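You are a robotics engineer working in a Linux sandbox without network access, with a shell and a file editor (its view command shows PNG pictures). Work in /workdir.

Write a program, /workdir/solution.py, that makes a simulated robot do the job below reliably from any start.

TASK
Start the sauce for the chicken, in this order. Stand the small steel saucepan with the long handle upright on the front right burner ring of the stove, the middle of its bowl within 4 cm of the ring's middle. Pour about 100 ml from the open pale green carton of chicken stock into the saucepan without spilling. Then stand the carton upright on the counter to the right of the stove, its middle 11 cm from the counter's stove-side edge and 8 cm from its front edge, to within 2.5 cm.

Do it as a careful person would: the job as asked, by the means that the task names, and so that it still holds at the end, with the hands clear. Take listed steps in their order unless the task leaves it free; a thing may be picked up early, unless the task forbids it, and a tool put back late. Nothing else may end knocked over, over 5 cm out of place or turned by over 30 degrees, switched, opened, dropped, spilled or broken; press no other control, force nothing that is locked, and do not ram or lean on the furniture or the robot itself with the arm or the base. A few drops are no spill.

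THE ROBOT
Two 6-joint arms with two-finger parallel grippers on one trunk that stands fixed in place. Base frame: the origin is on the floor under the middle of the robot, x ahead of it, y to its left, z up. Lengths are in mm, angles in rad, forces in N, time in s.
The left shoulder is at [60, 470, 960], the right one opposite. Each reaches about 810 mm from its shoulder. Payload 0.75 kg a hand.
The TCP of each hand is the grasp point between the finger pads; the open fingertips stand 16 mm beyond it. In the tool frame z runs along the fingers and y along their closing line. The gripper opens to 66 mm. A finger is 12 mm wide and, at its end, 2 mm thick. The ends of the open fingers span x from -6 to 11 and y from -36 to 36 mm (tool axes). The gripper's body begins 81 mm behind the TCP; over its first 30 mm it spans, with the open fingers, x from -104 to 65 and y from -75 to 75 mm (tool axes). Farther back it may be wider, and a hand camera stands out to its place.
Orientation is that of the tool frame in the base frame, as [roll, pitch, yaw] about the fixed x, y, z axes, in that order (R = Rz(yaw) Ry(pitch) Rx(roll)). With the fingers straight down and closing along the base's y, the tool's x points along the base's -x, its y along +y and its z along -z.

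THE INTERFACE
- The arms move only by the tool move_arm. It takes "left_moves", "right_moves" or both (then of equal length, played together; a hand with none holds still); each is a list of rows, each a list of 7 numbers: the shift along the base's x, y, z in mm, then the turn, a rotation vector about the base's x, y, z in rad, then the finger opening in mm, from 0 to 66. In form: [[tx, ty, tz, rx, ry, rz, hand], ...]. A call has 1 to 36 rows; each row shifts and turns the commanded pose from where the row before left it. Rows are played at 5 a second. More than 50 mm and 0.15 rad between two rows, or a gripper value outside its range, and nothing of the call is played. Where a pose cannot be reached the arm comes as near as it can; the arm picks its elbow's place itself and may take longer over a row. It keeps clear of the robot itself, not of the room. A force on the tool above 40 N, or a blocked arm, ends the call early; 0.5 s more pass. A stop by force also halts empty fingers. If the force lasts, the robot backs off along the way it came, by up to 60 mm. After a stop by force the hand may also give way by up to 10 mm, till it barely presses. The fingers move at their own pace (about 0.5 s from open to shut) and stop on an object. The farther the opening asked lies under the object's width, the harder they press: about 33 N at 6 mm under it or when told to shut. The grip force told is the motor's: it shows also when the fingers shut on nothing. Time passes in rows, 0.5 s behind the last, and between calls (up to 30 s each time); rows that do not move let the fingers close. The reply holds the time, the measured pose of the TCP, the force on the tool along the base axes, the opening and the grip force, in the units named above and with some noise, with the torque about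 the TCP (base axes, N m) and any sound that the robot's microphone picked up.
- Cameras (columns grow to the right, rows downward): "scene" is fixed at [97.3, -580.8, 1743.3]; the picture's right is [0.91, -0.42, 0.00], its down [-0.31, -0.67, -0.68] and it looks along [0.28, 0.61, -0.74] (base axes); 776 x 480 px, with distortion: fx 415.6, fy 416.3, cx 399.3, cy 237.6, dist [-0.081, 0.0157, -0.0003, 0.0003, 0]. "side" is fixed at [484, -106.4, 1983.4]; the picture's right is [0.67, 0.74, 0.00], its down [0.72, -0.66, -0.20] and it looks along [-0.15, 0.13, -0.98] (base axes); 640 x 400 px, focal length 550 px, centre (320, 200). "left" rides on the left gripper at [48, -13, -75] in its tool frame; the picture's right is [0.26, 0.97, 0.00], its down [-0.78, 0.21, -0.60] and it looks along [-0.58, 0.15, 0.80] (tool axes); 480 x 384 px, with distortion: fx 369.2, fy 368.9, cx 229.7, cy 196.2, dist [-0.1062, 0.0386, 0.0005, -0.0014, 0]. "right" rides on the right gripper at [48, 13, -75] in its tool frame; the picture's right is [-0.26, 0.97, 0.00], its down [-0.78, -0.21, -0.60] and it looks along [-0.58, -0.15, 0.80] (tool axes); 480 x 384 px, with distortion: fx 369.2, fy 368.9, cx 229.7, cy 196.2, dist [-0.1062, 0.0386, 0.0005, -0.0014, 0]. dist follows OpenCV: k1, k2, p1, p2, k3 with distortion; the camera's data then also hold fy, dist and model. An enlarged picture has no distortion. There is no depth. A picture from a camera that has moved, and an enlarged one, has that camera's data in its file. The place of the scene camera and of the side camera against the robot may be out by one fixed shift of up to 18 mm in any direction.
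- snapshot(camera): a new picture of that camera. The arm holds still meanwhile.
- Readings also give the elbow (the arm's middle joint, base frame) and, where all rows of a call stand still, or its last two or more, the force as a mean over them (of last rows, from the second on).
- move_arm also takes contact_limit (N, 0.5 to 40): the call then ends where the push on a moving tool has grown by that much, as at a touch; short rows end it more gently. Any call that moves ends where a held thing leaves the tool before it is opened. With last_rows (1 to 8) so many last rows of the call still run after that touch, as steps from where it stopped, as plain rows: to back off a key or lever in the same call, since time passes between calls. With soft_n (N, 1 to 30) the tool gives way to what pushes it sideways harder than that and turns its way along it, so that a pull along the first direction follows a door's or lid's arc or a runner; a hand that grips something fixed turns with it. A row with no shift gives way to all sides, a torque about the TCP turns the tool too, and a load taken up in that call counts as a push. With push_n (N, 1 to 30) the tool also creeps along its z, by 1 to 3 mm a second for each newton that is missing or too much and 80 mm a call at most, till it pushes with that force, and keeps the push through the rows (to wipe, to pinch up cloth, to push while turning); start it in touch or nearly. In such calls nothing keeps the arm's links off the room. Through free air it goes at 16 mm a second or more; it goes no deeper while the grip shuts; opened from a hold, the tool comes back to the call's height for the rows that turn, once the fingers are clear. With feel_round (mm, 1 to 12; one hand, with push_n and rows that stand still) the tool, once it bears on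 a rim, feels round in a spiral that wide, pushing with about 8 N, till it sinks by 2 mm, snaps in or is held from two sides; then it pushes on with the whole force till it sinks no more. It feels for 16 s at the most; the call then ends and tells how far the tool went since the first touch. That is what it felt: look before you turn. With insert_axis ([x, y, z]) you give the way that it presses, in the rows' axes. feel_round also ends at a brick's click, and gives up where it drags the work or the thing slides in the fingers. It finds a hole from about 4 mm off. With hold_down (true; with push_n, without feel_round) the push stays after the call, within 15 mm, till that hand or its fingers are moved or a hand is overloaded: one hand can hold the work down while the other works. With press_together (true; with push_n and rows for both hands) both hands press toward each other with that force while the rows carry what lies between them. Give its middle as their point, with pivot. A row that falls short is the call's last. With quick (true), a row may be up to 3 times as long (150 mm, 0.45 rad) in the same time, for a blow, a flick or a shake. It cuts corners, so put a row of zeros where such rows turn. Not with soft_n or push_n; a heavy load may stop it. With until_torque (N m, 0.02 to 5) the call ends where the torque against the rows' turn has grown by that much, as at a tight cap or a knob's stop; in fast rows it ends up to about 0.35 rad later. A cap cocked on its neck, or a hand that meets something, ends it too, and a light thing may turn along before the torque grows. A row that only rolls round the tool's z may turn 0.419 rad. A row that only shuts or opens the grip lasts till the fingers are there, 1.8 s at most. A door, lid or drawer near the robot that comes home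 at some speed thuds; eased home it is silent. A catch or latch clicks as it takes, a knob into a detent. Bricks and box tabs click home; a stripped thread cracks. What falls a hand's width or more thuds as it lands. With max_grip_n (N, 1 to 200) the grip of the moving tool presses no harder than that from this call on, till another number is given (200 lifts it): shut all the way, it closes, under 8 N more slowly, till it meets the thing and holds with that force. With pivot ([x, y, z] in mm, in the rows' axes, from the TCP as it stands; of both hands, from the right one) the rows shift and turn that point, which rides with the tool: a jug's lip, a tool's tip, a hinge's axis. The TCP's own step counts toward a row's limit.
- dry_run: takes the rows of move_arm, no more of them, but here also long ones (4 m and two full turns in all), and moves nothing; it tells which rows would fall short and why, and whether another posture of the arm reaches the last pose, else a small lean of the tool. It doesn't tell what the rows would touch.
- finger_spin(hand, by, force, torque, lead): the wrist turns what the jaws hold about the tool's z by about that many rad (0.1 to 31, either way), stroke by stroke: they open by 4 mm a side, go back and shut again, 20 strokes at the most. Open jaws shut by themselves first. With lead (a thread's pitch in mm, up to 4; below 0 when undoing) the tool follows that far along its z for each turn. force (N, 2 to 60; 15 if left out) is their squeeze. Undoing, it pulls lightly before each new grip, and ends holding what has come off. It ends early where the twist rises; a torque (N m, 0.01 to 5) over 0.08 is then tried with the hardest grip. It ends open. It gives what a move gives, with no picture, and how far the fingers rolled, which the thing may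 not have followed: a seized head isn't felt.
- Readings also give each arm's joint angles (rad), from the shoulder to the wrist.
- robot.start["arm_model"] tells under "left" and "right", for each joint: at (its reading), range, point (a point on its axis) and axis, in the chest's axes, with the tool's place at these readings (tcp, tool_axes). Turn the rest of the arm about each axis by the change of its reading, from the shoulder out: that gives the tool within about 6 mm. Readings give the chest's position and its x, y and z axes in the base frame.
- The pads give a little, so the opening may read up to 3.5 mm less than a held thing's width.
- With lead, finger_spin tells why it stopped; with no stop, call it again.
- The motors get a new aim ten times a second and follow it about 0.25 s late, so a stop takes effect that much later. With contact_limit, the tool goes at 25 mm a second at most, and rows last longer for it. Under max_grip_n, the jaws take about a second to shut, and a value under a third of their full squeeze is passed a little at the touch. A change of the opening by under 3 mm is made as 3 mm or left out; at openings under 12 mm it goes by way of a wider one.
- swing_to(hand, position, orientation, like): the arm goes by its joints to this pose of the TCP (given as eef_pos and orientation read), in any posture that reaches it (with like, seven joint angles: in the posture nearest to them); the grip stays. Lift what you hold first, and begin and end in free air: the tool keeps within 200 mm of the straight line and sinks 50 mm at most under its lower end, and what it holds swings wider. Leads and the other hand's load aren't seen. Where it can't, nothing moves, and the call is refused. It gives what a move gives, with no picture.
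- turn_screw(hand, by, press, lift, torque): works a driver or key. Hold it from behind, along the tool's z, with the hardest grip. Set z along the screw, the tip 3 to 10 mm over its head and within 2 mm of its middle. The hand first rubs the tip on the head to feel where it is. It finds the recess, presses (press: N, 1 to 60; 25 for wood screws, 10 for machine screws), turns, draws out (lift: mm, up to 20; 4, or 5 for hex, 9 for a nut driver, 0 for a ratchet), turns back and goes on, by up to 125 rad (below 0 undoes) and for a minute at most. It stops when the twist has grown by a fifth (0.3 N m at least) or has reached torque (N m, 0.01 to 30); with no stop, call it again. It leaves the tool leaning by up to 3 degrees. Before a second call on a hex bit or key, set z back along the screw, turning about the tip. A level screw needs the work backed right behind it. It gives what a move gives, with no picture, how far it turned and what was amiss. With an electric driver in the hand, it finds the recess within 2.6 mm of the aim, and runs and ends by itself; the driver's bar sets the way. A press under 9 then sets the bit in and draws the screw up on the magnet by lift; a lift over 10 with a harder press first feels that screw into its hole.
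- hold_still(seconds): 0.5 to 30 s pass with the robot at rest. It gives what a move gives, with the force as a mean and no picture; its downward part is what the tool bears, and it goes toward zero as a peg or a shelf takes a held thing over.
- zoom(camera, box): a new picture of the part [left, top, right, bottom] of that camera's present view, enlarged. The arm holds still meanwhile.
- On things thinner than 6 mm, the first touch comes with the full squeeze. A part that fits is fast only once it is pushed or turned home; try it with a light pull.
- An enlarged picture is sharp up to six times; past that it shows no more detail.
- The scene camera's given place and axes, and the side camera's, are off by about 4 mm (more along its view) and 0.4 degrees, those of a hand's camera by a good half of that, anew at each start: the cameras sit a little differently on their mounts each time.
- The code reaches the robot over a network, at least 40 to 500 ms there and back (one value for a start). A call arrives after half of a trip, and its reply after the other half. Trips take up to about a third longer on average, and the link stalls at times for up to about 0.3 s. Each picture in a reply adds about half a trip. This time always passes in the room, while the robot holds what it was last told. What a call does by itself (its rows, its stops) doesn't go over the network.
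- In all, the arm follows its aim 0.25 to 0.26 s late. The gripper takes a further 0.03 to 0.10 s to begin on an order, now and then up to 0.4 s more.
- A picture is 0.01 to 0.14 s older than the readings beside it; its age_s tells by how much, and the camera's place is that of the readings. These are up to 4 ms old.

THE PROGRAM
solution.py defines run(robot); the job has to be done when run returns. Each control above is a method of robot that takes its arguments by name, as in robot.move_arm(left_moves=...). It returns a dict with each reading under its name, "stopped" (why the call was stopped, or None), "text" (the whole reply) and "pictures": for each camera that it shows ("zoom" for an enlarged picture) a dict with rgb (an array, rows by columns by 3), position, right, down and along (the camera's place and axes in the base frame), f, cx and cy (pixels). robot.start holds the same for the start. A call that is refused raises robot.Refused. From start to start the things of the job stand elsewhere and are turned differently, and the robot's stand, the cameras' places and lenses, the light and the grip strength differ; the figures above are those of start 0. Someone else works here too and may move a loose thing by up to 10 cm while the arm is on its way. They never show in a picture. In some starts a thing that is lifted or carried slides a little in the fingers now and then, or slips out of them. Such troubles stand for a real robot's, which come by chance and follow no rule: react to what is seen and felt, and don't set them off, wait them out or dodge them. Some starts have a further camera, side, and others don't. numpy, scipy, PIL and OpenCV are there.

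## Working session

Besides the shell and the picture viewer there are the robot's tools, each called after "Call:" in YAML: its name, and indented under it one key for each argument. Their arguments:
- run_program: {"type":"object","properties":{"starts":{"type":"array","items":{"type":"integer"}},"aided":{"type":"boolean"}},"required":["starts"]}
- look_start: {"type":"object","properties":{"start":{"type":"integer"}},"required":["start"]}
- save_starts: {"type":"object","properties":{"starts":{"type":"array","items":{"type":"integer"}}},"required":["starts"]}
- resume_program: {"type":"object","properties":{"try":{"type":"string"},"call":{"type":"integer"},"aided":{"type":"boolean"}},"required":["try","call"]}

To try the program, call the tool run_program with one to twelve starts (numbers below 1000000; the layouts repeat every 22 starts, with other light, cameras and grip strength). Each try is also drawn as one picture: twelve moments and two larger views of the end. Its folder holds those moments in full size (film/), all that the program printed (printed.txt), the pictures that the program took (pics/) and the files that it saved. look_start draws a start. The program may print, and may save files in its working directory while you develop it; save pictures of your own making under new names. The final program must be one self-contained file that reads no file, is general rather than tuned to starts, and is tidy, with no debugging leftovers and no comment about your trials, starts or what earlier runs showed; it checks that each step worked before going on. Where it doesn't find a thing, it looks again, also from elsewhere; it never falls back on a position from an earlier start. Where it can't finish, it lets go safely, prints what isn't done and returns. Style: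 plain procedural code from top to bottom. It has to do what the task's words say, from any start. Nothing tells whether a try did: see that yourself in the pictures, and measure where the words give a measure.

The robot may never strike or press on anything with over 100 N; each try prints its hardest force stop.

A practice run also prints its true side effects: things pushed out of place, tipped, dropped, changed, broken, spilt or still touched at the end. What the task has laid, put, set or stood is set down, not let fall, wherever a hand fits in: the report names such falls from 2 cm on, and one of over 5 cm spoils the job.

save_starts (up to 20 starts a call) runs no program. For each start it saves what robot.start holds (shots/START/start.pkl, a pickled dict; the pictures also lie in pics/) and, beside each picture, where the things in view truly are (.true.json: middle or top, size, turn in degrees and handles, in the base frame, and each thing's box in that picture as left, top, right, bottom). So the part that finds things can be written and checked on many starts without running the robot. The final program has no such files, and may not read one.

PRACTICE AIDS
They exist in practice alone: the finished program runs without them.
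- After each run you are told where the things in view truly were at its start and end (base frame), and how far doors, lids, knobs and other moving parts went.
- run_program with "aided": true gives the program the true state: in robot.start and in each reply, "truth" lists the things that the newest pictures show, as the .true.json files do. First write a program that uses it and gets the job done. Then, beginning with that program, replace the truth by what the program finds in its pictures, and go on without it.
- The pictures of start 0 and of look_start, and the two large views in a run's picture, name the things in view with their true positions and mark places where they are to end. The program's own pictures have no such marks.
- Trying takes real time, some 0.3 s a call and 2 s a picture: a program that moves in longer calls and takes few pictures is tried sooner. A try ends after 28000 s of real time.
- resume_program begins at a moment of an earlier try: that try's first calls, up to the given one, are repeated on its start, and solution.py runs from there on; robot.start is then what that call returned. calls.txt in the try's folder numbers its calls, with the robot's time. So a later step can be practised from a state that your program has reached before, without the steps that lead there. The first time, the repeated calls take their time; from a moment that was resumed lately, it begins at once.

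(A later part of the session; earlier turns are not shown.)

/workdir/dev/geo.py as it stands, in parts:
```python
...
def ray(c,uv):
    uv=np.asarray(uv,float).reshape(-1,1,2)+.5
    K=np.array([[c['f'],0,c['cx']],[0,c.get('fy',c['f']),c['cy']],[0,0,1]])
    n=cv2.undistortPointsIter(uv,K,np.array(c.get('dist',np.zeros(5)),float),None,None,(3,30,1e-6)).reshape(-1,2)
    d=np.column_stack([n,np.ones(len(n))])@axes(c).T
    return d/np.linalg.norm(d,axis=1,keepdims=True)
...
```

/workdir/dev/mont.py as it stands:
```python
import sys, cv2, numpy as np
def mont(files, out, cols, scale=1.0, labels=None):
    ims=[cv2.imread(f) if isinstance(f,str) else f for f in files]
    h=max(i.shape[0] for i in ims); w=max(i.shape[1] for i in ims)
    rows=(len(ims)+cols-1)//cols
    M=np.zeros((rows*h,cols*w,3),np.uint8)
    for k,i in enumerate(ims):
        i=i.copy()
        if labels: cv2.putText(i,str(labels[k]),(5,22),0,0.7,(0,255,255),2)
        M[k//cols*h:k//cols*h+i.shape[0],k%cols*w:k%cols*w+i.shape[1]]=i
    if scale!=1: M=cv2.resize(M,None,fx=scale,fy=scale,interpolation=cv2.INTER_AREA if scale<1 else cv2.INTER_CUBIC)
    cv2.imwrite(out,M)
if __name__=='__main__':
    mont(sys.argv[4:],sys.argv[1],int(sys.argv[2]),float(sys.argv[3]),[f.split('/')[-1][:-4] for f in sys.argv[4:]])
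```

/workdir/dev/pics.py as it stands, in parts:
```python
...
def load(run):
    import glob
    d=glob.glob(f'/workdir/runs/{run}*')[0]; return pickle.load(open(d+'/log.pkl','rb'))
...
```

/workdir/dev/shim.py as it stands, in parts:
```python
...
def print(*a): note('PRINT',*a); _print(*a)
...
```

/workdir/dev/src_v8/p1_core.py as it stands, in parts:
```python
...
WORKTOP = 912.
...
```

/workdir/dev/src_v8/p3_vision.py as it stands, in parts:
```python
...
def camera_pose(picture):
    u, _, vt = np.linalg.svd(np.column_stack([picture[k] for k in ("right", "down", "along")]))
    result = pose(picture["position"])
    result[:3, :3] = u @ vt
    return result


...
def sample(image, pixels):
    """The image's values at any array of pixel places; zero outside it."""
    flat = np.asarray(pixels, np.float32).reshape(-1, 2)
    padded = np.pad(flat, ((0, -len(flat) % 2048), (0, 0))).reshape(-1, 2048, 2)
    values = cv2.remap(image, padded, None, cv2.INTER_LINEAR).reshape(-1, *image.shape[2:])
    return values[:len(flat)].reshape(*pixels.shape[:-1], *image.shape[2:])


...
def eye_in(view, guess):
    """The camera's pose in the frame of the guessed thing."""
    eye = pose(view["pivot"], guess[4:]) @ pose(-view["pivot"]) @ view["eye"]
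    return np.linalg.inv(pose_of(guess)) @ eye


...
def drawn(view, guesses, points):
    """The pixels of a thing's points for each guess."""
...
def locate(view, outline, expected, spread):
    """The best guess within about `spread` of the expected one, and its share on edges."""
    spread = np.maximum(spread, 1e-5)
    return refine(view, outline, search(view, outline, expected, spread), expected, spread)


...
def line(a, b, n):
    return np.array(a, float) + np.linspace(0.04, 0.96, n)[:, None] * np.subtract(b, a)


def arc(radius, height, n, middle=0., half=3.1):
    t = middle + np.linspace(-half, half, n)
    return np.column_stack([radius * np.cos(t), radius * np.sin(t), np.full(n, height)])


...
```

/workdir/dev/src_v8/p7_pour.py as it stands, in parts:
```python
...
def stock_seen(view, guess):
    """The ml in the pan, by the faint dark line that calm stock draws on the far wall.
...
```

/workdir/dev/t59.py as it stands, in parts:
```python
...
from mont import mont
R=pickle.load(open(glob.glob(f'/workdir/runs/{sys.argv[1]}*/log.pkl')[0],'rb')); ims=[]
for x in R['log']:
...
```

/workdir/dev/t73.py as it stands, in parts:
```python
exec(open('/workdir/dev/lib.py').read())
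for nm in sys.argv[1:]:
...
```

View /workdir/runs/025_start102/film.png

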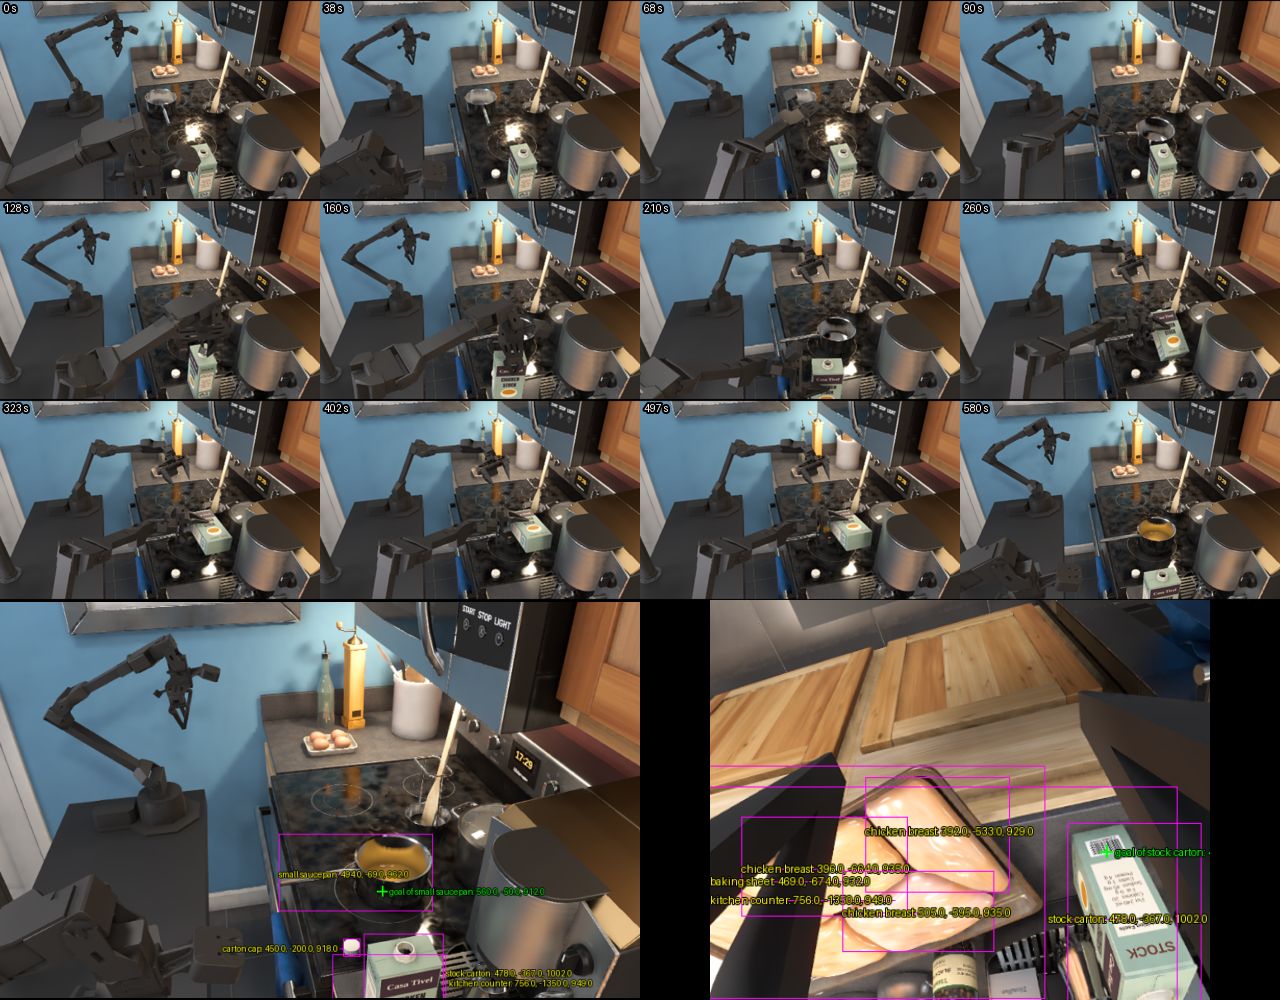

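```bash
cd /workdir && export OMP_NUM_THREADS=1 && cat src/p[1-8]*.py > solution.py && python3 -m py_compile solution.py && grep -n "truth\|open(\|pickle\|note(\|print(" solution.py; awk 'length>100' solution.py; wc -l solution.py; tail -c 200 solution.py | cat -A | tail -3; cat dev/pics.py; ls runs/025_start102/pics | tail -8; cat runs/025_start102/pics/$(ls runs/025_start102/pics | grep zoom.json | tail -1); tail -5 runs/025_start102/calls.txt
```

```text
1370:                print(f"Done: about {state['poured']:.0f} ml are in the pan.")
1374:            print(f"Trouble: {trouble}.")
1379:    print("Not done:", "; ".join(steps_left()))
1379 solution.py
            if state["troubles"] == 14:$
                break$
    print("Not done:", "; ".join(steps_left()))$
import sys,pickle; sys.path.insert(0,'/workdir/dev')
from mont import mont
def load(run):
    import glob
    d=glob.glob(f'/workdir/runs/{run}*')[0]; return pickle.load(open(d+'/log.pkl','rb'))
if __name__=='__main__':
    L=load(sys.argv[1])['log']; ns=eval(sys.argv[2]); P=[x for x in L if x['reply'].get('pictures') and x['n'] in ns]
    mont([list(x['reply']['pictures'].values())[0]['rgb'][...,::-1] for x in P],'/workdir/dev/m1.png',int(sys.argv[3]),float(sys.argv[4]),[x['n'] for x in P])
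480_zoom.json
480_zoom.png
481_zoom.json
481_zoom.png
482_zoom.json
482_zoom.png
483_zoom.json
483_zoom.png
{"position": [270.9, -779.4, 1596.0], "right": [0.9754, -0.2203, 0.0], "down": [-0.1125, -0.498, -0.8598], "along": [0.1894, 0.8387, -0.5106], "f": 2288.3, "cx": 8.1, "cy": -481.1, "age_s": 0.091}436 574.1 s move_arm
437 574.3 s zoom
438 575.2 s zoom
439 576.9 s zoom
440 580.3 s zoom
```

Call:
run_program:
  starts: [1001,1002,1003,1004,1005,1006,1007,1008,1009,1010,1011,1012]

```text
start 1001: the program ran to its end; ended at 743 s after 480 calls; force stops 0; side effects: none; picture: runs/026_start1001/film.png
truly, at the start (base frame, mm): small saucepan middle [472.0, 323.0, 962.0], turned 90.0 degrees; front right burner top [510.0, 100.0, 912.0], turned -90.0 degrees; stock carton middle [462.0, -131.0, 1002.0], turned -90.0 degrees; kitchen counter middle [706.0, -1200.0, 949.0], turned -90.0 degrees; chicken breast middle [346.0, -514.0, 935.0]; chicken breast middle [342.0, -383.0, 929.0]; baking sheet middle [419.0, -524.0, 932.0], turned -72.0 degrees; chicken breast middle [455.0, -445.0, 935.0]; grinder head middle [573.0, -427.0, 1051.0], turned to 0.0 degrees (shut 0.0, open 360.0); hot water knob middle [579.0, -348.0, 1173.0], turned to 0.0 degrees (shut 0.0, open 90.0); chicken breast middle [406.0, -657.0, 938.0]; chicken breast middle [501.0, -599.0, 936.0]; pepper grinder middle [573.0, -427.0, 975.0], turned -38.0 degrees; steel milk jug middle [552.0, -266.0, 998.0], turned -85.0 degrees; carton cap middle [400.0, -50.0, 918.0], turned -90.0 degrees; drip grid middle [567.0, -249.0, 955.0], turned -90.0 degrees
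truly, at the end (base frame, mm): small saucepan middle [483.0, 170.0, 962.0], turned 109.0 degrees; front right burner top [510.0, 100.0, 912.0], turned -90.0 degrees; stock carton middle [428.0, -218.0, 1002.0], turned -176.0 degrees; kitchen counter middle [706.0, -1200.0, 949.0], turned -90.0 degrees; chicken breast middle [346.0, -514.0, 935.0]; chicken breast middle [342.0, -383.0, 929.0]; baking sheet middle [419.0, -524.0, 932.0], turned -72.0 degrees; chicken breast middle [455.0, -445.0, 935.0]; chicken breast middle [406.0, -657.0, 938.0]; chicken breast middle [501.0, -599.0, 936.0]; grinder head middle [573.0, -427.0, 1051.0], turned to 0.0 degrees (shut 0.0, open 360.0); hot water knob middle [579.0, -348.0, 1173.0], turned to 0.0 degrees (shut 0.0, open 90.0); pepper grinder middle [573.0, -427.0, 975.0], turned -38.0 degrees
truly, parts that move: grinder head turns from 0 (shut) to 360 (open) degrees: 0 at the start, 0 to 0 on the way, 0 at the end; hot water knob turns from 0 (shut) to 90 (open) degrees: 0 at the start, 0 to 0 on the way, 0 at the end; espresso power button slides from 0 (shut) to 2 (open) mm: -0 at the start, -0 to -0 on the way, -0 at the end; microwave stop button slides from 0 (shut) to 2 (open) mm: -0 at the start, -0 to -0 on the way, -0 at the end; microwave start button slides from 0 (shut) to 2 (open) mm: -0 at the start, -0 to -0 on the way, -0 at the end; stove light button slides from 0 (shut) to 2 (open) mm: -0 at the start, -0 to -0 on the way, -0 at the end; microwave time dial turns from 0 (shut) to 300 (open) degrees: 0 at the start, 0 to 0 on the way, 0 at the end; oven temperature dial turns from 0 (shut) to 300 (open) degrees: 0 at the start, 0 to 0 on the way, 0 at the end
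Done: about 104 ml are in the pan.

start 1002: the program ran to its end; ended at 675 s after 473 calls; force stops 0; side effects: none; picture: runs/026_start1002/film.png
truly, at the start (base frame, mm): small saucepan middle [433.0, 375.0, 962.0], turned 94.0 degrees; front right burner top [510.0, 100.0, 912.0], turned -90.0 degrees; stock carton middle [462.0, -131.0, 1002.0], turned -90.0 degrees; kitchen counter middle [706.0, -1200.0, 949.0], turned -90.0 degrees; chicken breast middle [346.0, -514.0, 935.0]; chicken breast middle [342.0, -383.0, 929.0]; baking sheet middle [419.0, -524.0, 932.0], turned -72.0 degrees; chicken breast middle [455.0, -445.0, 935.0]; grinder head middle [573.0, -427.0, 1051.0], turned to 0.0 degrees (shut 0.0, open 360.0); hot water knob middle [579.0, -348.0, 1173.0], turned to 0.0 degrees (shut 0.0, open 90.0); chicken breast middle [406.0, -657.0, 938.0]; chicken breast middle [501.0, -599.0, 936.0]; pepper grinder middle [573.0, -427.0, 975.0], turned -38.0 degrees; steel milk jug middle [552.0, -266.0, 998.0], turned -85.0 degrees; carton cap middle [400.0, -50.0, 918.0], turned -90.0 degrees; drip grid middle [567.0, -249.0, 955.0], turned -90.0 degrees
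truly, at the end (base frame, mm): small saucepan middle [486.0, 178.0, 962.0], turned 110.0 degrees; front right burner top [510.0, 100.0, 912.0], turned -90.0 degrees; stock carton middle [433.0, -204.0, 1002.0], turned -180.0 degrees; kitchen counter middle [706.0, -1200.0, 949.0], turned -90.0 degrees; chicken breast middle [346.0, -514.0, 935.0]; chicken breast middle [342.0, -383.0, 929.0]; baking sheet middle [419.0, -524.0, 932.0], turned -72.0 degrees; chicken breast middle [455.0, -445.0, 935.0]; chicken breast middle [406.0, -657.0, 938.0]; chicken breast middle [501.0, -599.0, 936.0]; grinder head middle [573.0, -427.0, 1051.0], turned to 0.0 degrees (shut 0.0, open 360.0); hot water knob middle [579.0, -348.0, 1173.0], turned to 0.0 degrees (shut 0.0, open 90.0); pepper grinder middle [573.0, -427.0, 975.0], turned -38.0 degrees
truly, parts that move: grinder head turns from 0 (shut) to 360 (open) degrees: 0 at the start, 0 to 0 on the way, 0 at the end; hot water knob turns from 0 (shut) to 90 (open) degrees: 0 at the start, 0 to 0 on the way, 0 at the end; coffee button slides from 0 (shut) to 2 (open) mm: -0 at the start, -0 to -0 on the way, -0 at the end; espresso power button slides from 0 (shut) to 2 (open) mm: -0 at the start, -0 to -0 on the way, -0 at the end; microwave start button slides from 0 (shut) to 2 (open) mm: -0 at the start, -0 to -0 on the way, -0 at the end; microwave stop button slides from 0 (shut) to 2 (open) mm: -0 at the start, -0 to -0 on the way, -0 at the end; stove light button slides from 0 (shut) to 2 (open) mm: -0 at the start, -0 to -0 on the way, -0 at the end; microwave time dial turns from 0 (shut) to 300 (open) degrees: 0 at the start, 0 to 0 on the way, 0 at the end
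Trouble: the carton has slid down in the fingers.
Done: about 98 ml are in the pan.

start 1003: the program ran to its end; ended at 903 s after 616 calls; force stops 3, the hardest at 40 N; side effects: none; picture: runs/026_start1003/film.png
truly, at the start (base frame, mm): small saucepan middle [523.0, 114.0, 962.0], turned -91.0 degrees; front right burner top [560.0, -50.0, 912.0], turned -90.0 degrees; stock carton middle [512.0, -281.0, 1002.0], turned -90.0 degrees; kitchen counter middle [756.0, -1350.0, 949.0], turned -90.0 degrees; chicken breast middle [392.0, -533.0, 929.0]; chicken breast middle [396.0, -664.0, 935.0]; chicken breast middle [505.0, -595.0, 935.0]; steel milk jug middle [602.0, -416.0, 998.0], turned -85.0 degrees; baking sheet middle [469.0, -674.0, 932.0], turned -72.0 degrees; grinder head middle [623.0, -577.0, 1051.0], turned to 0.0 degrees (shut 0.0, open 360.0); egg middle [566.0, 631.0, 938.0], turned -100.0 degrees; espresso power button middle [639.0, -299.0, 1182.0], slid to -0.0 (shut 0.0, open 2.0); coffee button middle [639.0, -299.0, 1132.0], slid to -0.0 (shut 0.0, open 2.0); carton cap middle [450.0, -200.0, 918.0], turned -90.0 degrees; drip grid middle [617.0, -399.0, 955.0], turned -90.0 degrees; pepper grinder middle [623.0, -577.0, 975.0], turned -38.0 degrees
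truly, at the end (base frame, mm): small saucepan middle [479.0, -37.0, 962.0], turned 172.0 degrees; front right burner top [560.0, -50.0, 912.0], turned -90.0 degrees; stock carton middle [481.0, -366.0, 1002.0], turned 179.0 degrees; kitchen counter middle [756.0, -1350.0, 949.0], turned -90.0 degrees; chicken breast middle [392.0, -533.0, 929.0]; chicken breast middle [396.0, -664.0, 935.0]; chicken breast middle [505.0, -595.0, 935.0]; baking sheet middle [469.0, -674.0, 932.0], turned -72.0 degrees; carton cap middle [450.0, -200.0, 918.0], turned -90.0 degrees
truly, parts that move: grinder head turns from 0 (shut) to 360 (open) degrees: 0 at the start, 0 to 0 on the way, 0 at the end; espresso power button slides from 0 (shut) to 2 (open) mm: -0 at the start, -0 to -0 on the way, -0 at the end; coffee button slides from 0 (shut) to 2 (open) mm: -0 at the start, -0 to -0 on the way, -0 at the end; microwave stop button slides from 0 (shut) to 2 (open) mm: -0 at the start, -0 to -0 on the way, -0 at the end; microwave start button slides from 0 (shut) to 2 (open) mm: -0 at the start, -0 to -0 on the way, -0 at the end; stove light button slides from 0 (shut) to 2 (open) mm: -0 at the start, -0 to -0 on the way, -0 at the end; microwave time dial turns from 0 (shut) to 300 (open) degrees: 0 at the start, 0 to 0 on the way, 0 at the end; oven door turns from 0 (shut) to 88 (open) degrees: -0 at the start, -0 to -0 on the way, -0 at the end
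Trouble: the pan slipped out of the fingers.
Trouble: the pan slipped out of the fingers.
Trouble: the pan is not where it was.
Trouble: the carton has slid down in the fingers.
Trouble: the carton has slid down in the fingers.
Done: about 96 ml are in the pan.

start 1004: the program ran to its end; ended at 544 s after 416 calls; force stops 1, the hardest at 40 N; side effects: none; picture: runs/026_start1004/film.png
truly, at the start (base frame, mm): small saucepan middle [478.0, 144.0, 962.0], turned -94.0 degrees; front right burner top [560.0, -50.0, 912.0], turned -90.0 degrees; stock carton middle [512.0, -281.0, 1002.0], turned -90.0 degrees; kitchen counter middle [756.0, -1350.0, 949.0], turned -90.0 degrees; chicken breast middle [392.0, -533.0, 929.0]; chicken breast middle [396.0, -664.0, 935.0]; chicken breast middle [505.0, -595.0, 935.0]; hot water knob middle [629.0, -498.0, 1173.0], turned to 0.0 degrees (shut 0.0, open 90.0); steel milk jug middle [602.0, -416.0, 998.0], turned -85.0 degrees; baking sheet middle [469.0, -674.0, 932.0], turned -72.0 degrees; grinder head middle [623.0, -577.0, 1051.0], turned to 0.0 degrees (shut 0.0, open 360.0); egg middle [566.0, 631.0, 938.0], turned -100.0 degrees; espresso power button middle [639.0, -299.0, 1182.0], slid to -0.0 (shut 0.0, open 2.0); coffee button middle [639.0, -299.0, 1132.0], slid to -0.0 (shut 0.0, open 2.0); pepper grinder middle [623.0, -577.0, 975.0], turned -38.0 degrees; carton cap middle [450.0, -200.0, 918.0], turned -90.0 degrees
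truly, at the end (base frame, mm): small saucepan middle [497.0, -66.0, 962.0], turned -173.0 degrees; front right burner top [560.0, -50.0, 912.0], turned -90.0 degrees; stock carton middle [481.0, -366.0, 1002.0], turned -180.0 degrees; kitchen counter middle [756.0, -1350.0, 949.0], turned -90.0 degrees; chicken breast middle [392.0, -533.0, 929.0]; chicken breast middle [396.0, -664.0, 935.0]; chicken breast middle [505.0, -595.0, 935.0]; baking sheet middle [469.0, -674.0, 932.0], turned -72.0 degrees; carton cap middle [450.0, -200.0, 918.0], turned -90.0 degrees
truly, parts that move: hot water knob turns from 0 (shut) to 90 (open) degrees: 0 at the start, 0 to 0 on the way, 0 at the end; grinder head turns from 0 (shut) to 360 (open) degrees: 0 at the start, 0 to 0 on the way, 0 at the end; espresso power button slides from 0 (shut) to 2 (open) mm: -0 at the start, -0 to -0 on the way, -0 at the end; coffee button slides from 0 (shut) to 2 (open) mm: -0 at the start, -0 to -0 on the way, -0 at the end; microwave stop button slides from 0 (shut) to 2 (open) mm: -0 at the start, -0 to -0 on the way, -0 at the end; microwave start button slides from 0 (shut) to 2 (open) mm: -0 at the start, -0 to -0 on the way, -0 at the end; stove light button slides from 0 (shut) to 2 (open) mm: -0 at the start, -0 to -0 on the way, -0 at the end; microwave time dial turns from 0 (shut) to 300 (open) degrees: 0 at the start, 0 to 0 on the way, 0 at the end
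Done: about 94 ml are in the pan.

start 1005: the program ran to its end; ended at 714 s after 550 calls; force stops 0; side effects: none; picture: runs/026_start1005/film.png
truly, at the start (base frame, mm): small saucepan middle [556.0, 66.0, 962.0], turned 85.0 degrees; front right burner top [560.0, -150.0, 912.0], turned -90.0 degrees; stock carton middle [512.0, -381.0, 1002.0], turned -90.0 degrees; kitchen counter middle [756.0, -1450.0, 949.0], turned -90.0 degrees; carton cap middle [450.0, -300.0, 918.0], turned -90.0 degrees; egg middle [566.0, 531.0, 938.0], turned -100.0 degrees; espresso power button middle [639.0, -399.0, 1182.0], slid to -0.0 (shut 0.0, open 2.0); egg middle [566.0, 586.0, 938.0], turned -102.0 degrees; coffee button middle [639.0, -399.0, 1132.0], slid to -0.0 (shut 0.0, open 2.0); egg dish middle [600.0, 550.0, 925.0], turned -90.0 degrees; egg middle [639.0, 531.0, 938.0], turned -103.0 degrees; oil bottle stopper middle [625.0, 730.0, 1197.0], turned -50.0 degrees; egg middle [639.0, 586.0, 938.0], turned -104.0 degrees; stove light button middle [637.0, -310.0, 1464.0], slid to -0.0 (shut 0.0, open 2.0); microwave stop button middle [637.0, -263.0, 1464.0], slid to -0.0 (shut 0.0, open 2.0); microwave start button middle [637.0, -215.0, 1464.0], slid to -0.0 (shut 0.0, open 2.0)
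truly, at the end (base frame, mm): small saucepan middle [528.0, -72.0, 962.0], turned 114.0 degrees; front right burner top [560.0, -150.0, 912.0], turned -90.0 degrees; stock carton middle [477.0, -462.0, 1002.0], turned 178.0 degrees; kitchen counter middle [756.0, -1450.0, 949.0], turned -90.0 degrees; chicken breast middle [392.0, -633.0, 929.0]; carton cap middle [450.0, -300.0, 918.0], turned -90.0 degrees; chicken breast middle [396.0, -765.0, 935.0]; egg middle [566.0, 531.0, 938.0], turned -100.0 degrees
truly, parts that move: espresso power button slides from 0 (shut) to 2 (open) mm: -0 at the start, -0 to -0 on the way, -0 at the end; coffee button slides from 0 (shut) to 2 (open) mm: -0 at the start, -0 to -0 on the way, -0 at the end; stove light button slides from 0 (shut) to 2 (open) mm: -0 at the start, -0 to -0 on the way, -0 at the end; microwave stop button slides from 0 (shut) to 2 (open) mm: -0 at the start, -0 to -0 on the way, -0 at the end; microwave start button slides from 0 (shut) to 2 (open) mm: -0 at the start, -0 to -0 on the way, -0 at the end; hot water knob turns from 0 (shut) to 90 (open) degrees: 0 at the start, 0 to 0 on the way, 0 at the end; microwave time dial turns from 0 (shut) to 300 (open) degrees: 0 at the start, 0 to 0 on the way, 0 at the end; oven temperature dial turns from 0 (shut) to 300 (open) degrees: 0 at the start, 0 to 0 on the way, 0 at the end
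Done: about 103 ml are in the pan.

start 1006: the program ran to its end; ended at 540 s after 393 calls; force stops 0; side effects: none; picture: runs/026_start1006/film.png
truly, at the start (base frame, mm): small saucepan middle [454.0, 339.0, 962.0], turned 176.0 degrees; front right burner top [510.0, 100.0, 912.0], turned -90.0 degrees; stock carton middle [462.0, -131.0, 1002.0], turned -90.0 degrees; kitchen counter middle [706.0, -1200.0, 949.0], turned -90.0 degrees; chicken breast middle [346.0, -514.0, 935.0]; chicken breast middle [342.0, -383.0, 929.0]; baking sheet middle [419.0, -524.0, 932.0], turned -72.0 degrees; chicken breast middle [455.0, -445.0, 935.0]; grinder head middle [573.0, -427.0, 1051.0], turned to 0.0 degrees (shut 0.0, open 360.0); chicken breast middle [406.0, -657.0, 938.0]; chicken breast middle [501.0, -599.0, 936.0]; pepper grinder middle [573.0, -427.0, 975.0], turned -38.0 degrees; steel milk jug middle [552.0, -266.0, 998.0], turned -85.0 degrees; carton cap middle [400.0, -50.0, 918.0], turned -90.0 degrees; drip grid middle [567.0, -249.0, 955.0], turned -90.0 degrees; microwave start button middle [587.0, 35.0, 1464.0], slid to -0.0 (shut 0.0, open 2.0)
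truly, at the end (base frame, mm): small saucepan middle [477.0, 174.0, 962.0], turned 105.0 degrees; front right burner top [510.0, 100.0, 912.0], turned -90.0 degrees; stock carton middle [431.0, -204.0, 1002.0], turned -178.0 degrees; kitchen counter middle [706.0, -1200.0, 949.0], turned -90.0 degrees; chicken breast middle [346.0, -514.0, 935.0]; chicken breast middle [342.0, -383.0, 929.0]; baking sheet middle [419.0, -524.0, 932.0], turned -72.0 degrees; chicken breast middle [455.0, -445.0, 935.0]; chicken breast middle [406.0, -657.0, 938.0]; chicken breast middle [501.0, -599.0, 936.0]; grinder head middle [573.0, -427.0, 1051.0], turned to 0.0 degrees (shut 0.0, open 360.0); pepper grinder middle [573.0, -427.0, 975.0], turned -38.0 degrees
truly, parts that move: grinder head turns from 0 (shut) to 360 (open) degrees: 0 at the start, 0 to 0 on the way, 0 at the end; microwave start button slides from 0 (shut) to 2 (open) mm: -0 at the start, -0 to -0 on the way, -0 at the end; coffee button slides from 0 (shut) to 2 (open) mm: -0 at the start, -0 to -0 on the way, -0 at the end; espresso power button slides from 0 (shut) to 2 (open) mm: -0 at the start, -0 to -0 on the way, -0 at the end; microwave stop button slides from 0 (shut) to 2 (open) mm: -0 at the start, -0 to -0 on the way, -0 at the end; stove light button slides from 0 (shut) to 2 (open) mm: -0 at the start, -0 to -0 on the way, -0 at the end; microwave time dial turns from 0 (shut) to 300 (open) degrees: 0 at the start, 0 to 0 on the way, 0 at the end; oven door turns from 0 (shut) to 88 (open) degrees: -0 at the start, -0 to -0 on the way, -0 at the end
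Done: about 98 ml are in the pan.

start 1007: the program ran to its end; ended at 623 s after 489 calls; force stops 0; side effects: none; picture: runs/026_start1007/film.png
truly, at the start (base frame, mm): small saucepan middle [551.0, 297.0, 962.0], turned 95.0 degrees; front right burner top [560.0, 50.0, 912.0], turned -90.0 degrees; stock carton middle [512.0, -181.0, 1002.0], turned -90.0 degrees; kitchen counter middle [756.0, -1250.0, 949.0], turned -90.0 degrees; chicken breast middle [392.0, -433.0, 929.0]; chicken breast middle [396.0, -564.0, 935.0]; chicken breast middle [505.0, -495.0, 935.0]; baking sheet middle [469.0, -574.0, 932.0], turned -72.0 degrees; hot water knob middle [629.0, -398.0, 1173.0], turned to 0.0 degrees (shut 0.0, open 90.0); grinder head middle [623.0, -477.0, 1051.0], turned to 0.0 degrees (shut 0.0, open 360.0); chicken breast middle [456.0, -707.0, 938.0]; pepper grinder middle [623.0, -477.0, 975.0], turned -38.0 degrees; chicken breast middle [551.0, -649.0, 936.0]; steel milk jug middle [602.0, -316.0, 998.0], turned -85.0 degrees; drip grid middle [617.0, -299.0, 955.0], turned -90.0 degrees; egg middle [566.0, 731.0, 938.0], turned -100.0 degrees
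truly, at the end (base frame, mm): small saucepan middle [539.0, 118.0, 962.0], turned 113.0 degrees; front right burner top [560.0, 50.0, 912.0], turned -90.0 degrees; stock carton middle [473.0, -255.0, 1002.0], turned -175.0 degrees; kitchen counter middle [756.0, -1250.0, 949.0], turned -90.0 degrees; chicken breast middle [392.0, -433.0, 929.0]; chicken breast middle [396.0, -564.0, 935.0]; baking sheet middle [469.0, -574.0, 932.0], turned -72.0 degrees; chicken breast middle [505.0, -495.0, 935.0]; chicken breast middle [456.0, -707.0, 938.0]
truly, parts that move: hot water knob turns from 0 (shut) to 90 (open) degrees: 0 at the start, 0 to 0 on the way, 0 at the end; grinder head turns from 0 (shut) to 360 (open) degrees: 0 at the start, 0 to 0 on the way, 0 at the end; microwave stop button slides from 0 (shut) to 2 (open) mm: -0 at the start, -0 to -0 on the way, -0 at the end; microwave start button slides from 0 (shut) to 2 (open) mm: -0 at the start, -0 to -0 on the way, -0 at the end; stove light button slides from 0 (shut) to 2 (open) mm: -0 at the start, -0 to -0 on the way, -0 at the end; microwave time dial turns from 0 (shut) to 300 (open) degrees: 0 at the start, 0 to 0 on the way, 0 at the end; oven door turns from 0 (shut) to 88 (open) degrees: -0 at the start, -0 to -0 on the way, -0 at the end; oven timer dial turns from 0 (shut) to 300 (open) degrees: 0 at the start, 0 to 0 on the way, 0 at the end
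Trouble: the pan slipped out of the fingers.
Trouble: the carton has slid down in the fingers.
Done: about 95 ml are in the pan.

start 1008: the program ran to its end; ended at 548 s after 418 calls; force stops 0; side effects: none; picture: runs/026_start1008/film.png
truly, at the start (base frame, mm): small saucepan middle [483.0, 333.0, 962.0], turned 89.0 degrees; front right burner top [560.0, 150.0, 912.0], turned -90.0 degrees; stock carton middle [512.0, -81.0, 1002.0], turned -90.0 degrees; kitchen counter middle [756.0, -1150.0, 949.0], turned -90.0 degrees; chicken breast middle [396.0, -464.0, 935.0]; chicken breast middle [392.0, -333.0, 929.0]; baking sheet middle [469.0, -474.0, 932.0], turned -72.0 degrees; chicken breast middle [456.0, -607.0, 938.0]; chicken breast middle [505.0, -395.0, 935.0]; chicken breast middle [551.0, -549.0, 936.0]; grinder head middle [623.0, -377.0, 1051.0], turned to 0.0 degrees (shut 0.0, open 360.0); carton cap middle [450.0, 0.0, 918.0], turned -90.0 degrees; pepper grinder middle [623.0, -377.0, 975.0], turned -38.0 degrees; microwave start button middle [637.0, 85.0, 1464.0], slid to -0.0 (shut 0.0, open 2.0); steel milk jug middle [602.0, -216.0, 998.0], turned -85.0 degrees; microwave stop button middle [637.0, 37.0, 1464.0], slid to -0.0 (shut 0.0, open 2.0)
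truly, at the end (base frame, mm): small saucepan middle [520.0, 219.0, 962.0], turned 112.0 degrees; front right burner top [560.0, 150.0, 912.0], turned -90.0 degrees; stock carton middle [476.0, -158.0, 1002.0], turned -179.0 degrees; kitchen counter middle [756.0, -1150.0, 949.0], turned -90.0 degrees; chicken breast middle [396.0, -464.0, 935.0]; chicken breast middle [392.0, -333.0, 929.0]; baking sheet middle [469.0, -474.0, 932.0], turned -72.0 degrees; chicken breast middle [456.0, -607.0, 938.0]; chicken breast middle [505.0, -395.0, 935.0]; chicken breast middle [551.0, -549.0, 936.0]
truly, parts that move: grinder head turns from 0 (shut) to 360 (open) degrees: 0 at the start, 0 to 0 on the way, 0 at the end; microwave start button slides from 0 (shut) to 2 (open) mm: -0 at the start, -0 to -0 on the way, -0 at the end; microwave stop button slides from 0 (shut) to 2 (open) mm: -0 at the start, -0 to -0 on the way, -0 at the end; stove light button slides from 0 (shut) to 2 (open) mm: -0 at the start, -0 to -0 on the way, -0 at the end; microwave time dial turns from 0 (shut) to 300 (open) degrees: 0 at the start, 0 to 0 on the way, 0 at the end; oven door turns from 0 (shut) to 88 (open) degrees: -0 at the start, -0 to -0 on the way, -0 at the end; coffee button slides from 0 (shut) to 2 (open) mm: -0 at the start, -0 to -0 on the way, -0 at the end; espresso power button slides from 0 (shut) to 2 (open) mm: -0 at the start, -0 to -0 on the way, -0 at the end
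Done: about 100 ml are in the pan.

start 1009: the program ran to its end; ended at 585 s after 433 calls; force stops 0; side effects: none; picture: runs/026_start1009/film.png
truly, at the start (base frame, mm): small saucepan middle [527.0, 237.0, 962.0], turned -86.0 degrees; front right burner top [510.0, 100.0, 912.0], turned -90.0 degrees; stock carton middle [462.0, -131.0, 1002.0], turned -90.0 degrees; kitchen counter middle [706.0, -1200.0, 949.0], turned -90.0 degrees; chicken breast middle [346.0, -514.0, 935.0]; chicken breast middle [342.0, -383.0, 929.0]; baking sheet middle [419.0, -524.0, 932.0], turned -72.0 degrees; chicken breast middle [455.0, -445.0, 935.0]; grinder head middle [573.0, -427.0, 1051.0], turned to 0.0 degrees (shut 0.0, open 360.0); chicken breast middle [406.0, -657.0, 938.0]; chicken breast middle [501.0, -599.0, 936.0]; pepper grinder middle [573.0, -427.0, 975.0], turned -38.0 degrees; steel milk jug middle [552.0, -266.0, 998.0], turned -85.0 degrees; drip grid middle [567.0, -249.0, 955.0], turned -90.0 degrees; drip tray middle [567.0, -249.0, 934.0], turned -90.0 degrees; sugar bowl lid middle [686.0, -530.0, 981.0], turned 10.0 degrees
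truly, at the end (base frame, mm): small saucepan middle [431.0, 79.0, 962.0], turned -173.0 degrees; front right burner top [510.0, 100.0, 912.0], turned -90.0 degrees; stock carton middle [429.0, -215.0, 1002.0], turned 180.0 degrees; kitchen counter middle [706.0, -1200.0, 949.0], turned -90.0 degrees; chicken breast middle [346.0, -514.0, 935.0]; chicken breast middle [342.0, -383.0, 929.0]; baking sheet middle [419.0, -524.0, 932.0], turned -72.0 degrees; chicken breast middle [455.0, -445.0, 935.0]; chicken breast middle [406.0, -657.0, 938.0]; chicken breast middle [501.0, -599.0, 936.0]; grinder head middle [573.0, -427.0, 1051.0], turned to 0.0 degrees (shut 0.0, open 360.0); pepper grinder middle [573.0, -427.0, 975.0], turned -38.0 degrees
truly, parts that move: grinder head turns from 0 (shut) to 360 (open) degrees: 0 at the start, 0 to 0 on the way, 0 at the end; coffee button slides from 0 (shut) to 2 (open) mm: -0 at the start, -0 to -0 on the way, -0 at the end; espresso power button slides from 0 (shut) to 2 (open) mm: -0 at the start, -0 to -0 on the way, -0 at the end; microwave start button slides from 0 (shut) to 2 (open) mm: -0 at the start, -0 to -0 on the way, -0 at the end; microwave stop button slides from 0 (shut) to 2 (open) mm: -0 at the start, -0 to -0 on the way, -0 at the end; stove light button slides from 0 (shut) to 2 (open) mm: -0 at the start, -0 to -0 on the way, -0 at the end; microwave time dial turns from 0 (shut) to 300 (open) degrees: 0 at the start, 0 to 0 on the way, 0 at the end; hot water knob turns from 0 (shut) to 90 (open) degrees: 0 at the start, 0 to 0 on the way, 0 at the end
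Done: about 95 ml are in the pan.

start 1010: the program ran to its end; ended at 510 s after 410 calls; force stops 0; side effects: none; picture: runs/026_start1010/film.png
truly, at the start (base frame, mm): small saucepan middle [417.0, 316.0, 962.0], turned 89.0 degrees; front right burner top [510.0, 100.0, 912.0], turned -90.0 degrees; stock carton middle [462.0, -131.0, 1002.0], turned -90.0 degrees; kitchen counter middle [706.0, -1200.0, 949.0], turned -90.0 degrees; chicken breast middle [346.0, -514.0, 935.0]; chicken breast middle [342.0, -383.0, 929.0]; baking sheet middle [419.0, -524.0, 932.0], turned -72.0 degrees; chicken breast middle [455.0, -445.0, 935.0]; grinder head middle [573.0, -427.0, 1051.0], turned to 0.0 degrees (shut 0.0, open 360.0); chicken breast middle [406.0, -657.0, 938.0]; chicken breast middle [501.0, -599.0, 936.0]; pepper grinder middle [573.0, -427.0, 975.0], turned -38.0 degrees; steel milk jug middle [552.0, -266.0, 998.0], turned -85.0 degrees; drip grid middle [567.0, -249.0, 955.0], turned -90.0 degrees; drip tray middle [567.0, -249.0, 934.0], turned -90.0 degrees; sugar bowl lid middle [686.0, -530.0, 981.0], turned 10.0 degrees
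truly, at the end (base frame, mm): small saucepan middle [486.0, 173.0, 962.0], turned 112.0 degrees; front right burner top [510.0, 100.0, 912.0], turned -90.0 degrees; stock carton middle [434.0, -205.0, 1002.0], turned -178.0 degrees; kitchen counter middle [706.0, -1200.0, 949.0], turned -90.0 degrees; chicken breast middle [346.0, -514.0, 935.0]; chicken breast middle [342.0, -383.0, 929.0]; baking sheet middle [419.0, -524.0, 932.0], turned -72.0 degrees; chicken breast middle [455.0, -445.0, 935.0]; chicken breast middle [406.0, -657.0, 938.0]; chicken breast middle [501.0, -599.0, 936.0]; grinder head middle [573.0, -427.0, 1051.0], turned to 0.0 degrees (shut 0.0, open 360.0); pepper grinder middle [573.0, -427.0, 975.0], turned -38.0 degrees
truly, parts that move: grinder head turns from 0 (shut) to 360 (open) degrees: 0 at the start, 0 to 0 on the way, 0 at the end; coffee button slides from 0 (shut) to 2 (open) mm: -0 at the start, -0 to -0 on the way, -0 at the end; espresso power button slides from 0 (shut) to 2 (open) mm: -0 at the start, -0 to -0 on the way, -0 at the end; microwave start button slides from 0 (shut) to 2 (open) mm: -0 at the start, -0 to -0 on the way, -0 at the end; microwave stop button slides from 0 (shut) to 2 (open) mm: -0 at the start, -0 to -0 on the way, -0 at the end; stove light button slides from 0 (shut) to 2 (open) mm: -0 at the start, -0 to -0 on the way, -0 at the end; microwave time dial turns from 0 (shut) to 300 (open) degrees: 0 at the start, 0 to 0 on the way, 0 at the end; oven door turns from 0 (shut) to 88 (open) degrees: -0 at the start, -0 to -0 on the way, -0 at the end
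Done: about 102 ml are in the pan.

start 1011: the program ran to its end; ended at 554 s after 425 calls; force stops 0; side effects: none; picture: runs/026_start1011/film.png
truly, at the start (base frame, mm): small saucepan middle [413.0, 332.0, 962.0], turned 88.0 degrees; front right burner top [510.0, 100.0, 912.0], turned -90.0 degrees; stock carton middle [462.0, -131.0, 1002.0], turned -90.0 degrees; kitchen counter middle [706.0, -1200.0, 949.0], turned -90.0 degrees; chicken breast middle [346.0, -514.0, 935.0]; chicken breast middle [342.0, -383.0, 929.0]; baking sheet middle [419.0, -524.0, 932.0], turned -72.0 degrees; chicken breast middle [455.0, -445.0, 935.0]; grinder head middle [573.0, -427.0, 1051.0], turned to 0.0 degrees (shut 0.0, open 360.0); hot water knob middle [579.0, -348.0, 1173.0], turned to 0.0 degrees (shut 0.0, open 90.0); chicken breast middle [406.0, -657.0, 938.0]; chicken breast middle [501.0, -599.0, 936.0]; pepper grinder middle [573.0, -427.0, 975.0], turned -38.0 degrees; steel milk jug middle [552.0, -266.0, 998.0], turned -85.0 degrees; carton cap middle [400.0, -50.0, 918.0], turned -90.0 degrees; drip grid middle [567.0, -249.0, 955.0], turned -90.0 degrees
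truly, at the end (base frame, mm): small saucepan middle [489.0, 177.0, 962.0], turned 110.0 degrees; front right burner top [510.0, 100.0, 912.0], turned -90.0 degrees; stock carton middle [432.0, -206.0, 1002.0], turned 179.0 degrees; kitchen counter middle [706.0, -1200.0, 949.0], turned -90.0 degrees; chicken breast middle [346.0, -514.0, 935.0]; chicken breast middle [342.0, -383.0, 929.0]; baking sheet middle [419.0, -524.0, 932.0], turned -72.0 degrees; chicken breast middle [455.0, -445.0, 935.0]; chicken breast middle [406.0, -657.0, 938.0]; chicken breast middle [501.0, -599.0, 936.0]; grinder head middle [573.0, -427.0, 1051.0], turned to 0.0 degrees (shut 0.0, open 360.0); hot water knob middle [579.0, -348.0, 1173.0], turned to 0.0 degrees (shut 0.0, open 90.0); pepper grinder middle [573.0, -427.0, 975.0], turned -38.0 degrees
truly, parts that move: grinder head turns from 0 (shut) to 360 (open) degrees: 0 at the start, 0 to 0 on the way, 0 at the end; hot water knob turns from 0 (shut) to 90 (open) degrees: 0 at the start, 0 to 0 on the way, 0 at the end; espresso power button slides from 0 (shut) to 2 (open) mm: -0 at the start, -0 to -0 on the way, -0 at the end; microwave stop button slides from 0 (shut) to 2 (open) mm: -0 at the start, -0 to -0 on the way, -0 at the end; microwave start button slides from 0 (shut) to 2 (open) mm: -0 at the start, -0 to -0 on the way, -0 at the end; stove light button slides from 0 (shut) to 2 (open) mm: -0 at the start, -0 to -0 on the way, -0 at the end; microwave time dial turns from 0 (shut) to 300 (open) degrees: 0 at the start, 0 to 0 on the way, 0 at the end; oven door turns from 0 (shut) to 88 (open) degrees: -0 at the start, -0 to -0 on the way, -0 at the end
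Done: about 96 ml are in the pan.

start 1012: the program ran to its end; ended at 557 s after 393 calls; force stops 0; side effects: none; picture: runs/026_start1012/film.png
truly, at the start (base frame, mm): small saucepan middle [491.0, 181.0, 962.0], turned -87.0 degrees; front right burner top [510.0, 100.0, 912.0], turned -90.0 degrees; stock carton middle [462.0, -131.0, 1002.0], turned -90.0 degrees; kitchen counter middle [706.0, -1200.0, 949.0], turned -90.0 degrees; chicken breast middle [346.0, -514.0, 935.0]; chicken breast middle [342.0, -383.0, 929.0]; baking sheet middle [419.0, -524.0, 932.0], turned -72.0 degrees; chicken breast middle [455.0, -445.0, 935.0]; grinder head middle [573.0, -427.0, 1051.0], turned to 0.0 degrees (shut 0.0, open 360.0); chicken breast middle [406.0, -657.0, 938.0]; chicken breast middle [501.0, -599.0, 936.0]; pepper grinder middle [573.0, -427.0, 975.0], turned -38.0 degrees; steel milk jug middle [552.0, -266.0, 998.0], turned -85.0 degrees; carton cap middle [400.0, -50.0, 918.0], turned -90.0 degrees; drip grid middle [567.0, -249.0, 955.0], turned -90.0 degrees; microwave start button middle [587.0, 35.0, 1464.0], slid to -0.0 (shut 0.0, open 2.0)
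truly, at the end (base frame, mm): small saucepan middle [429.0, 81.0, 962.0], turned -175.0 degrees; front right burner top [510.0, 100.0, 912.0], turned -90.0 degrees; stock carton middle [431.0, -211.0, 1002.0], turned -179.0 degrees; kitchen counter middle [706.0, -1200.0, 949.0], turned -90.0 degrees; chicken breast middle [346.0, -514.0, 935.0]; chicken breast middle [342.0, -383.0, 929.0]; baking sheet middle [419.0, -524.0, 932.0], turned -72.0 degrees; chicken breast middle [455.0, -445.0, 935.0]; chicken breast middle [406.0, -657.0, 938.0]; chicken breast middle [501.0, -599.0, 936.0]; grinder head middle [573.0, -427.0, 1051.0], turned to 0.0 degrees (shut 0.0, open 360.0); pepper grinder middle [573.0, -427.0, 975.0], turned -38.0 degrees
truly, parts that move: grinder head turns from 0 (shut) to 360 (open) degrees: 0 at the start, 0 to 0 on the way, 0 at the end; microwave start button slides from 0 (shut) to 2 (open) mm: -0 at the start, -0 to -0 on the way, -0 at the end; espresso power button slides from 0 (shut) to 2 (open) mm: -0 at the start, -0 to -0 on the way, -0 at the end; coffee button slides from 0 (shut) to 2 (open) mm: -0 at the start, -0 to -0 on the way, -0 at the end; microwave stop button slides from 0 (shut) to 2 (open) mm: -0 at the start, -0 to -0 on the way, -0 at the end; stove light button slides from 0 (shut) to 2 (open) mm: -0 at the start, -0 to -0 on the way, -0 at the end; microwave time dial turns from 0 (shut) to 300 (open) degrees: 0 at the start, 0 to 0 on the way, 0 at the end; hot water knob turns from 0 (shut) to 90 (open) degrees: 0 at the start, 0 to 0 on the way, 0 at the end
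Done: about 100 ml are in the pan.
```

```bash
cd /workdir && export OMP_NUM_THREADS=1 && cat > dev/t74.py <<'EOF'
# audit of clean runs: last left zoom -> unrolled wall with ml marks
exec(open('/workdir/dev/lib.py').read())
import os,json
ims=[]
for d in sorted(glob.glob(f'/workdir/runs/{sys.argv[1]}*')):
    js=sorted(glob.glob(d+'/pics/*_zoom.json'),key=lambda f:int(os.path.basename(f).split('_')[0]))
    sc=np.array(json.load(open(d+'/pics/000_scene.json'))['position'])
    js=[f for f in js if np.linalg.norm(np.array(json.load(open(f))['position'])-sc)>50]
    f=js[-1]; p=json.load(open(f)); rgb=cv2.imread(f[:-4]+'png')[...,::-1].copy(); p['rgb']=rgb
    v=dict(p,camera='left',eye=camera_pose(p),image=cv2.GaussianBlur(rgb.astype(np.float32),(0,0),0.8),free=np.ones(rgb.shape[:2],np.float32)); v['pivot']=v['eye'][:3,3]
    h,w=rgb.shape[:2]; ray=v['eye'][:3,:3]@[(w/2-p['cx'])/p['f'],(h/2-p['cy'])/p['f'],1]; c=v['pivot']+ray*(WORKTOP+48-v['pivot'][2])/ray[2]
    g,sh=locate(v,rim_outline,np.r_[c[:2],WORKTOP,0,0,0,0],np.array([14,14,10,0,.04,.04,.02]))
    g,sh=locate(v,rim_outline,g,np.array([3,3,2,0,.01,.01,.005]))
    eye=eye_in(v,g)[:3,3]; ml=stock_seen(v,g); print(os.path.basename(d),os.path.basename(f),f'rim {sh:.2f} ml',ml and round(ml))
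    hs=np.arange(0,30,0.15)[::-1]
    wall=np.array([arc(70.5,z,250,np.arctan2(-eye[1],-eye[0]),0.9) for z in hs])
    im=sample(v['image'],drawn(v,g,wall.reshape(-1,3))[0]).reshape(*wall.shape)
    im=np.ascontiguousarray(np.clip((im-im.mean((0,1)))*2.5+(150,130,90),0,255).astype(np.uint8)[...,::-1])
    for z,t in ((5.8,'0'),(10.6,'75'),(12.2,'100'),(13.8,'125')):
        y=int((29.9-z)/.15); cv2.line(im,(0,y),(14,y),(0,0,255),1); cv2.line(im,(235,y),(250,y),(0,0,255),1); cv2.putText(im,t,(16,y+4),0,.35,(0,0,255))
    cv2.putText(im,os.path.basename(d)[9:],(3,16),0,.6,(255,0,0),2)
    ims.append(np.hstack([cv2.resize(rgb[...,::-1],(250,200)),im]))
mont(ims,'/workdir/dev/m1.png',3)
EOF
python3 dev/t74.py 026; cat > dev/t75.py <<'EOF'
import sys,numpy as np
for l in sys.stdin:
    s,px,py,yaw,bx,by,cx,cy=map(float,l.split()); y=np.radians(yaw)
    print(int(s),'pan %.0f'%np.hypot(px-84*np.cos(y)-bx,py-84*np.sin(y)-by),'carton %.0f'%np.hypot(cx-bx+80,cy-by+310))
EOF
python3 dev/t75.py <<'EOF'
1001 483 170 109 510 100 428 -218
1002 486 178 110 510 100 433 -204
1003 479 -37 172 560 -50 481 -366
1004 497 -66 -173 560 -50 481 -366
1005 528 -72 114 560 -150 477 -462
1006 477 174 105 510 100 431 -204
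1007 539 118 113 560 50 473 -255
1008 520 219 112 560 150 476 -158
1009 431 79 -173 510 100 429 -215
1010 486 173 112 510 100 434 -205
1011 489 177 110 510 100 432 -206
1012 429 81 -175 510 100 431 -211
EOF
ls runs/026_start1003/film
```

```text
026_start1001 396_zoom.json rim 0.91 ml 101
026_start1002 444_zoom.json rim 0.95 ml 95
026_start1003 588_zoom.json rim 0.96 ml 116
026_start1004 388_zoom.json rim 0.93 ml 104
026_start1005 593_zoom.json rim 0.22 ml None
026_start1006 363_zoom.json rim 0.96 ml 98
026_start1007 459_zoom.json rim 0.90 ml 91
026_start1008 388_zoom.json rim 0.93 ml 104
026_start1009 403_zoom.json rim 0.93 ml 107
026_start1010 378_zoom.json rim 0.93 ml 104
026_start1011 390_zoom.json rim 0.96 ml 91
026_start1012 366_zoom.json rim 0.89 ml 101
1001 pan 9 carton 8
1002 pan 5 carton 7
1003 pan 3 carton 6
1004 pan 21 carton 6
1005 pan 3 carton 4
1006 pan 13 carton 6
1007 pan 15 carton 9
1008 pan 12 carton 4
1009 pan 12 carton 5
1010 pan 9 carton 6
1011 pan 8 carton 4
1012 pan 12 carton 1
00_0s.png
01_30s.png
02_81s.png
03_106s.png
04_158s.png
05_206s.png
06_292s.png
07_368s.png
08_509s.png
09_628s.png
10_817s.png
11_903s.png
```

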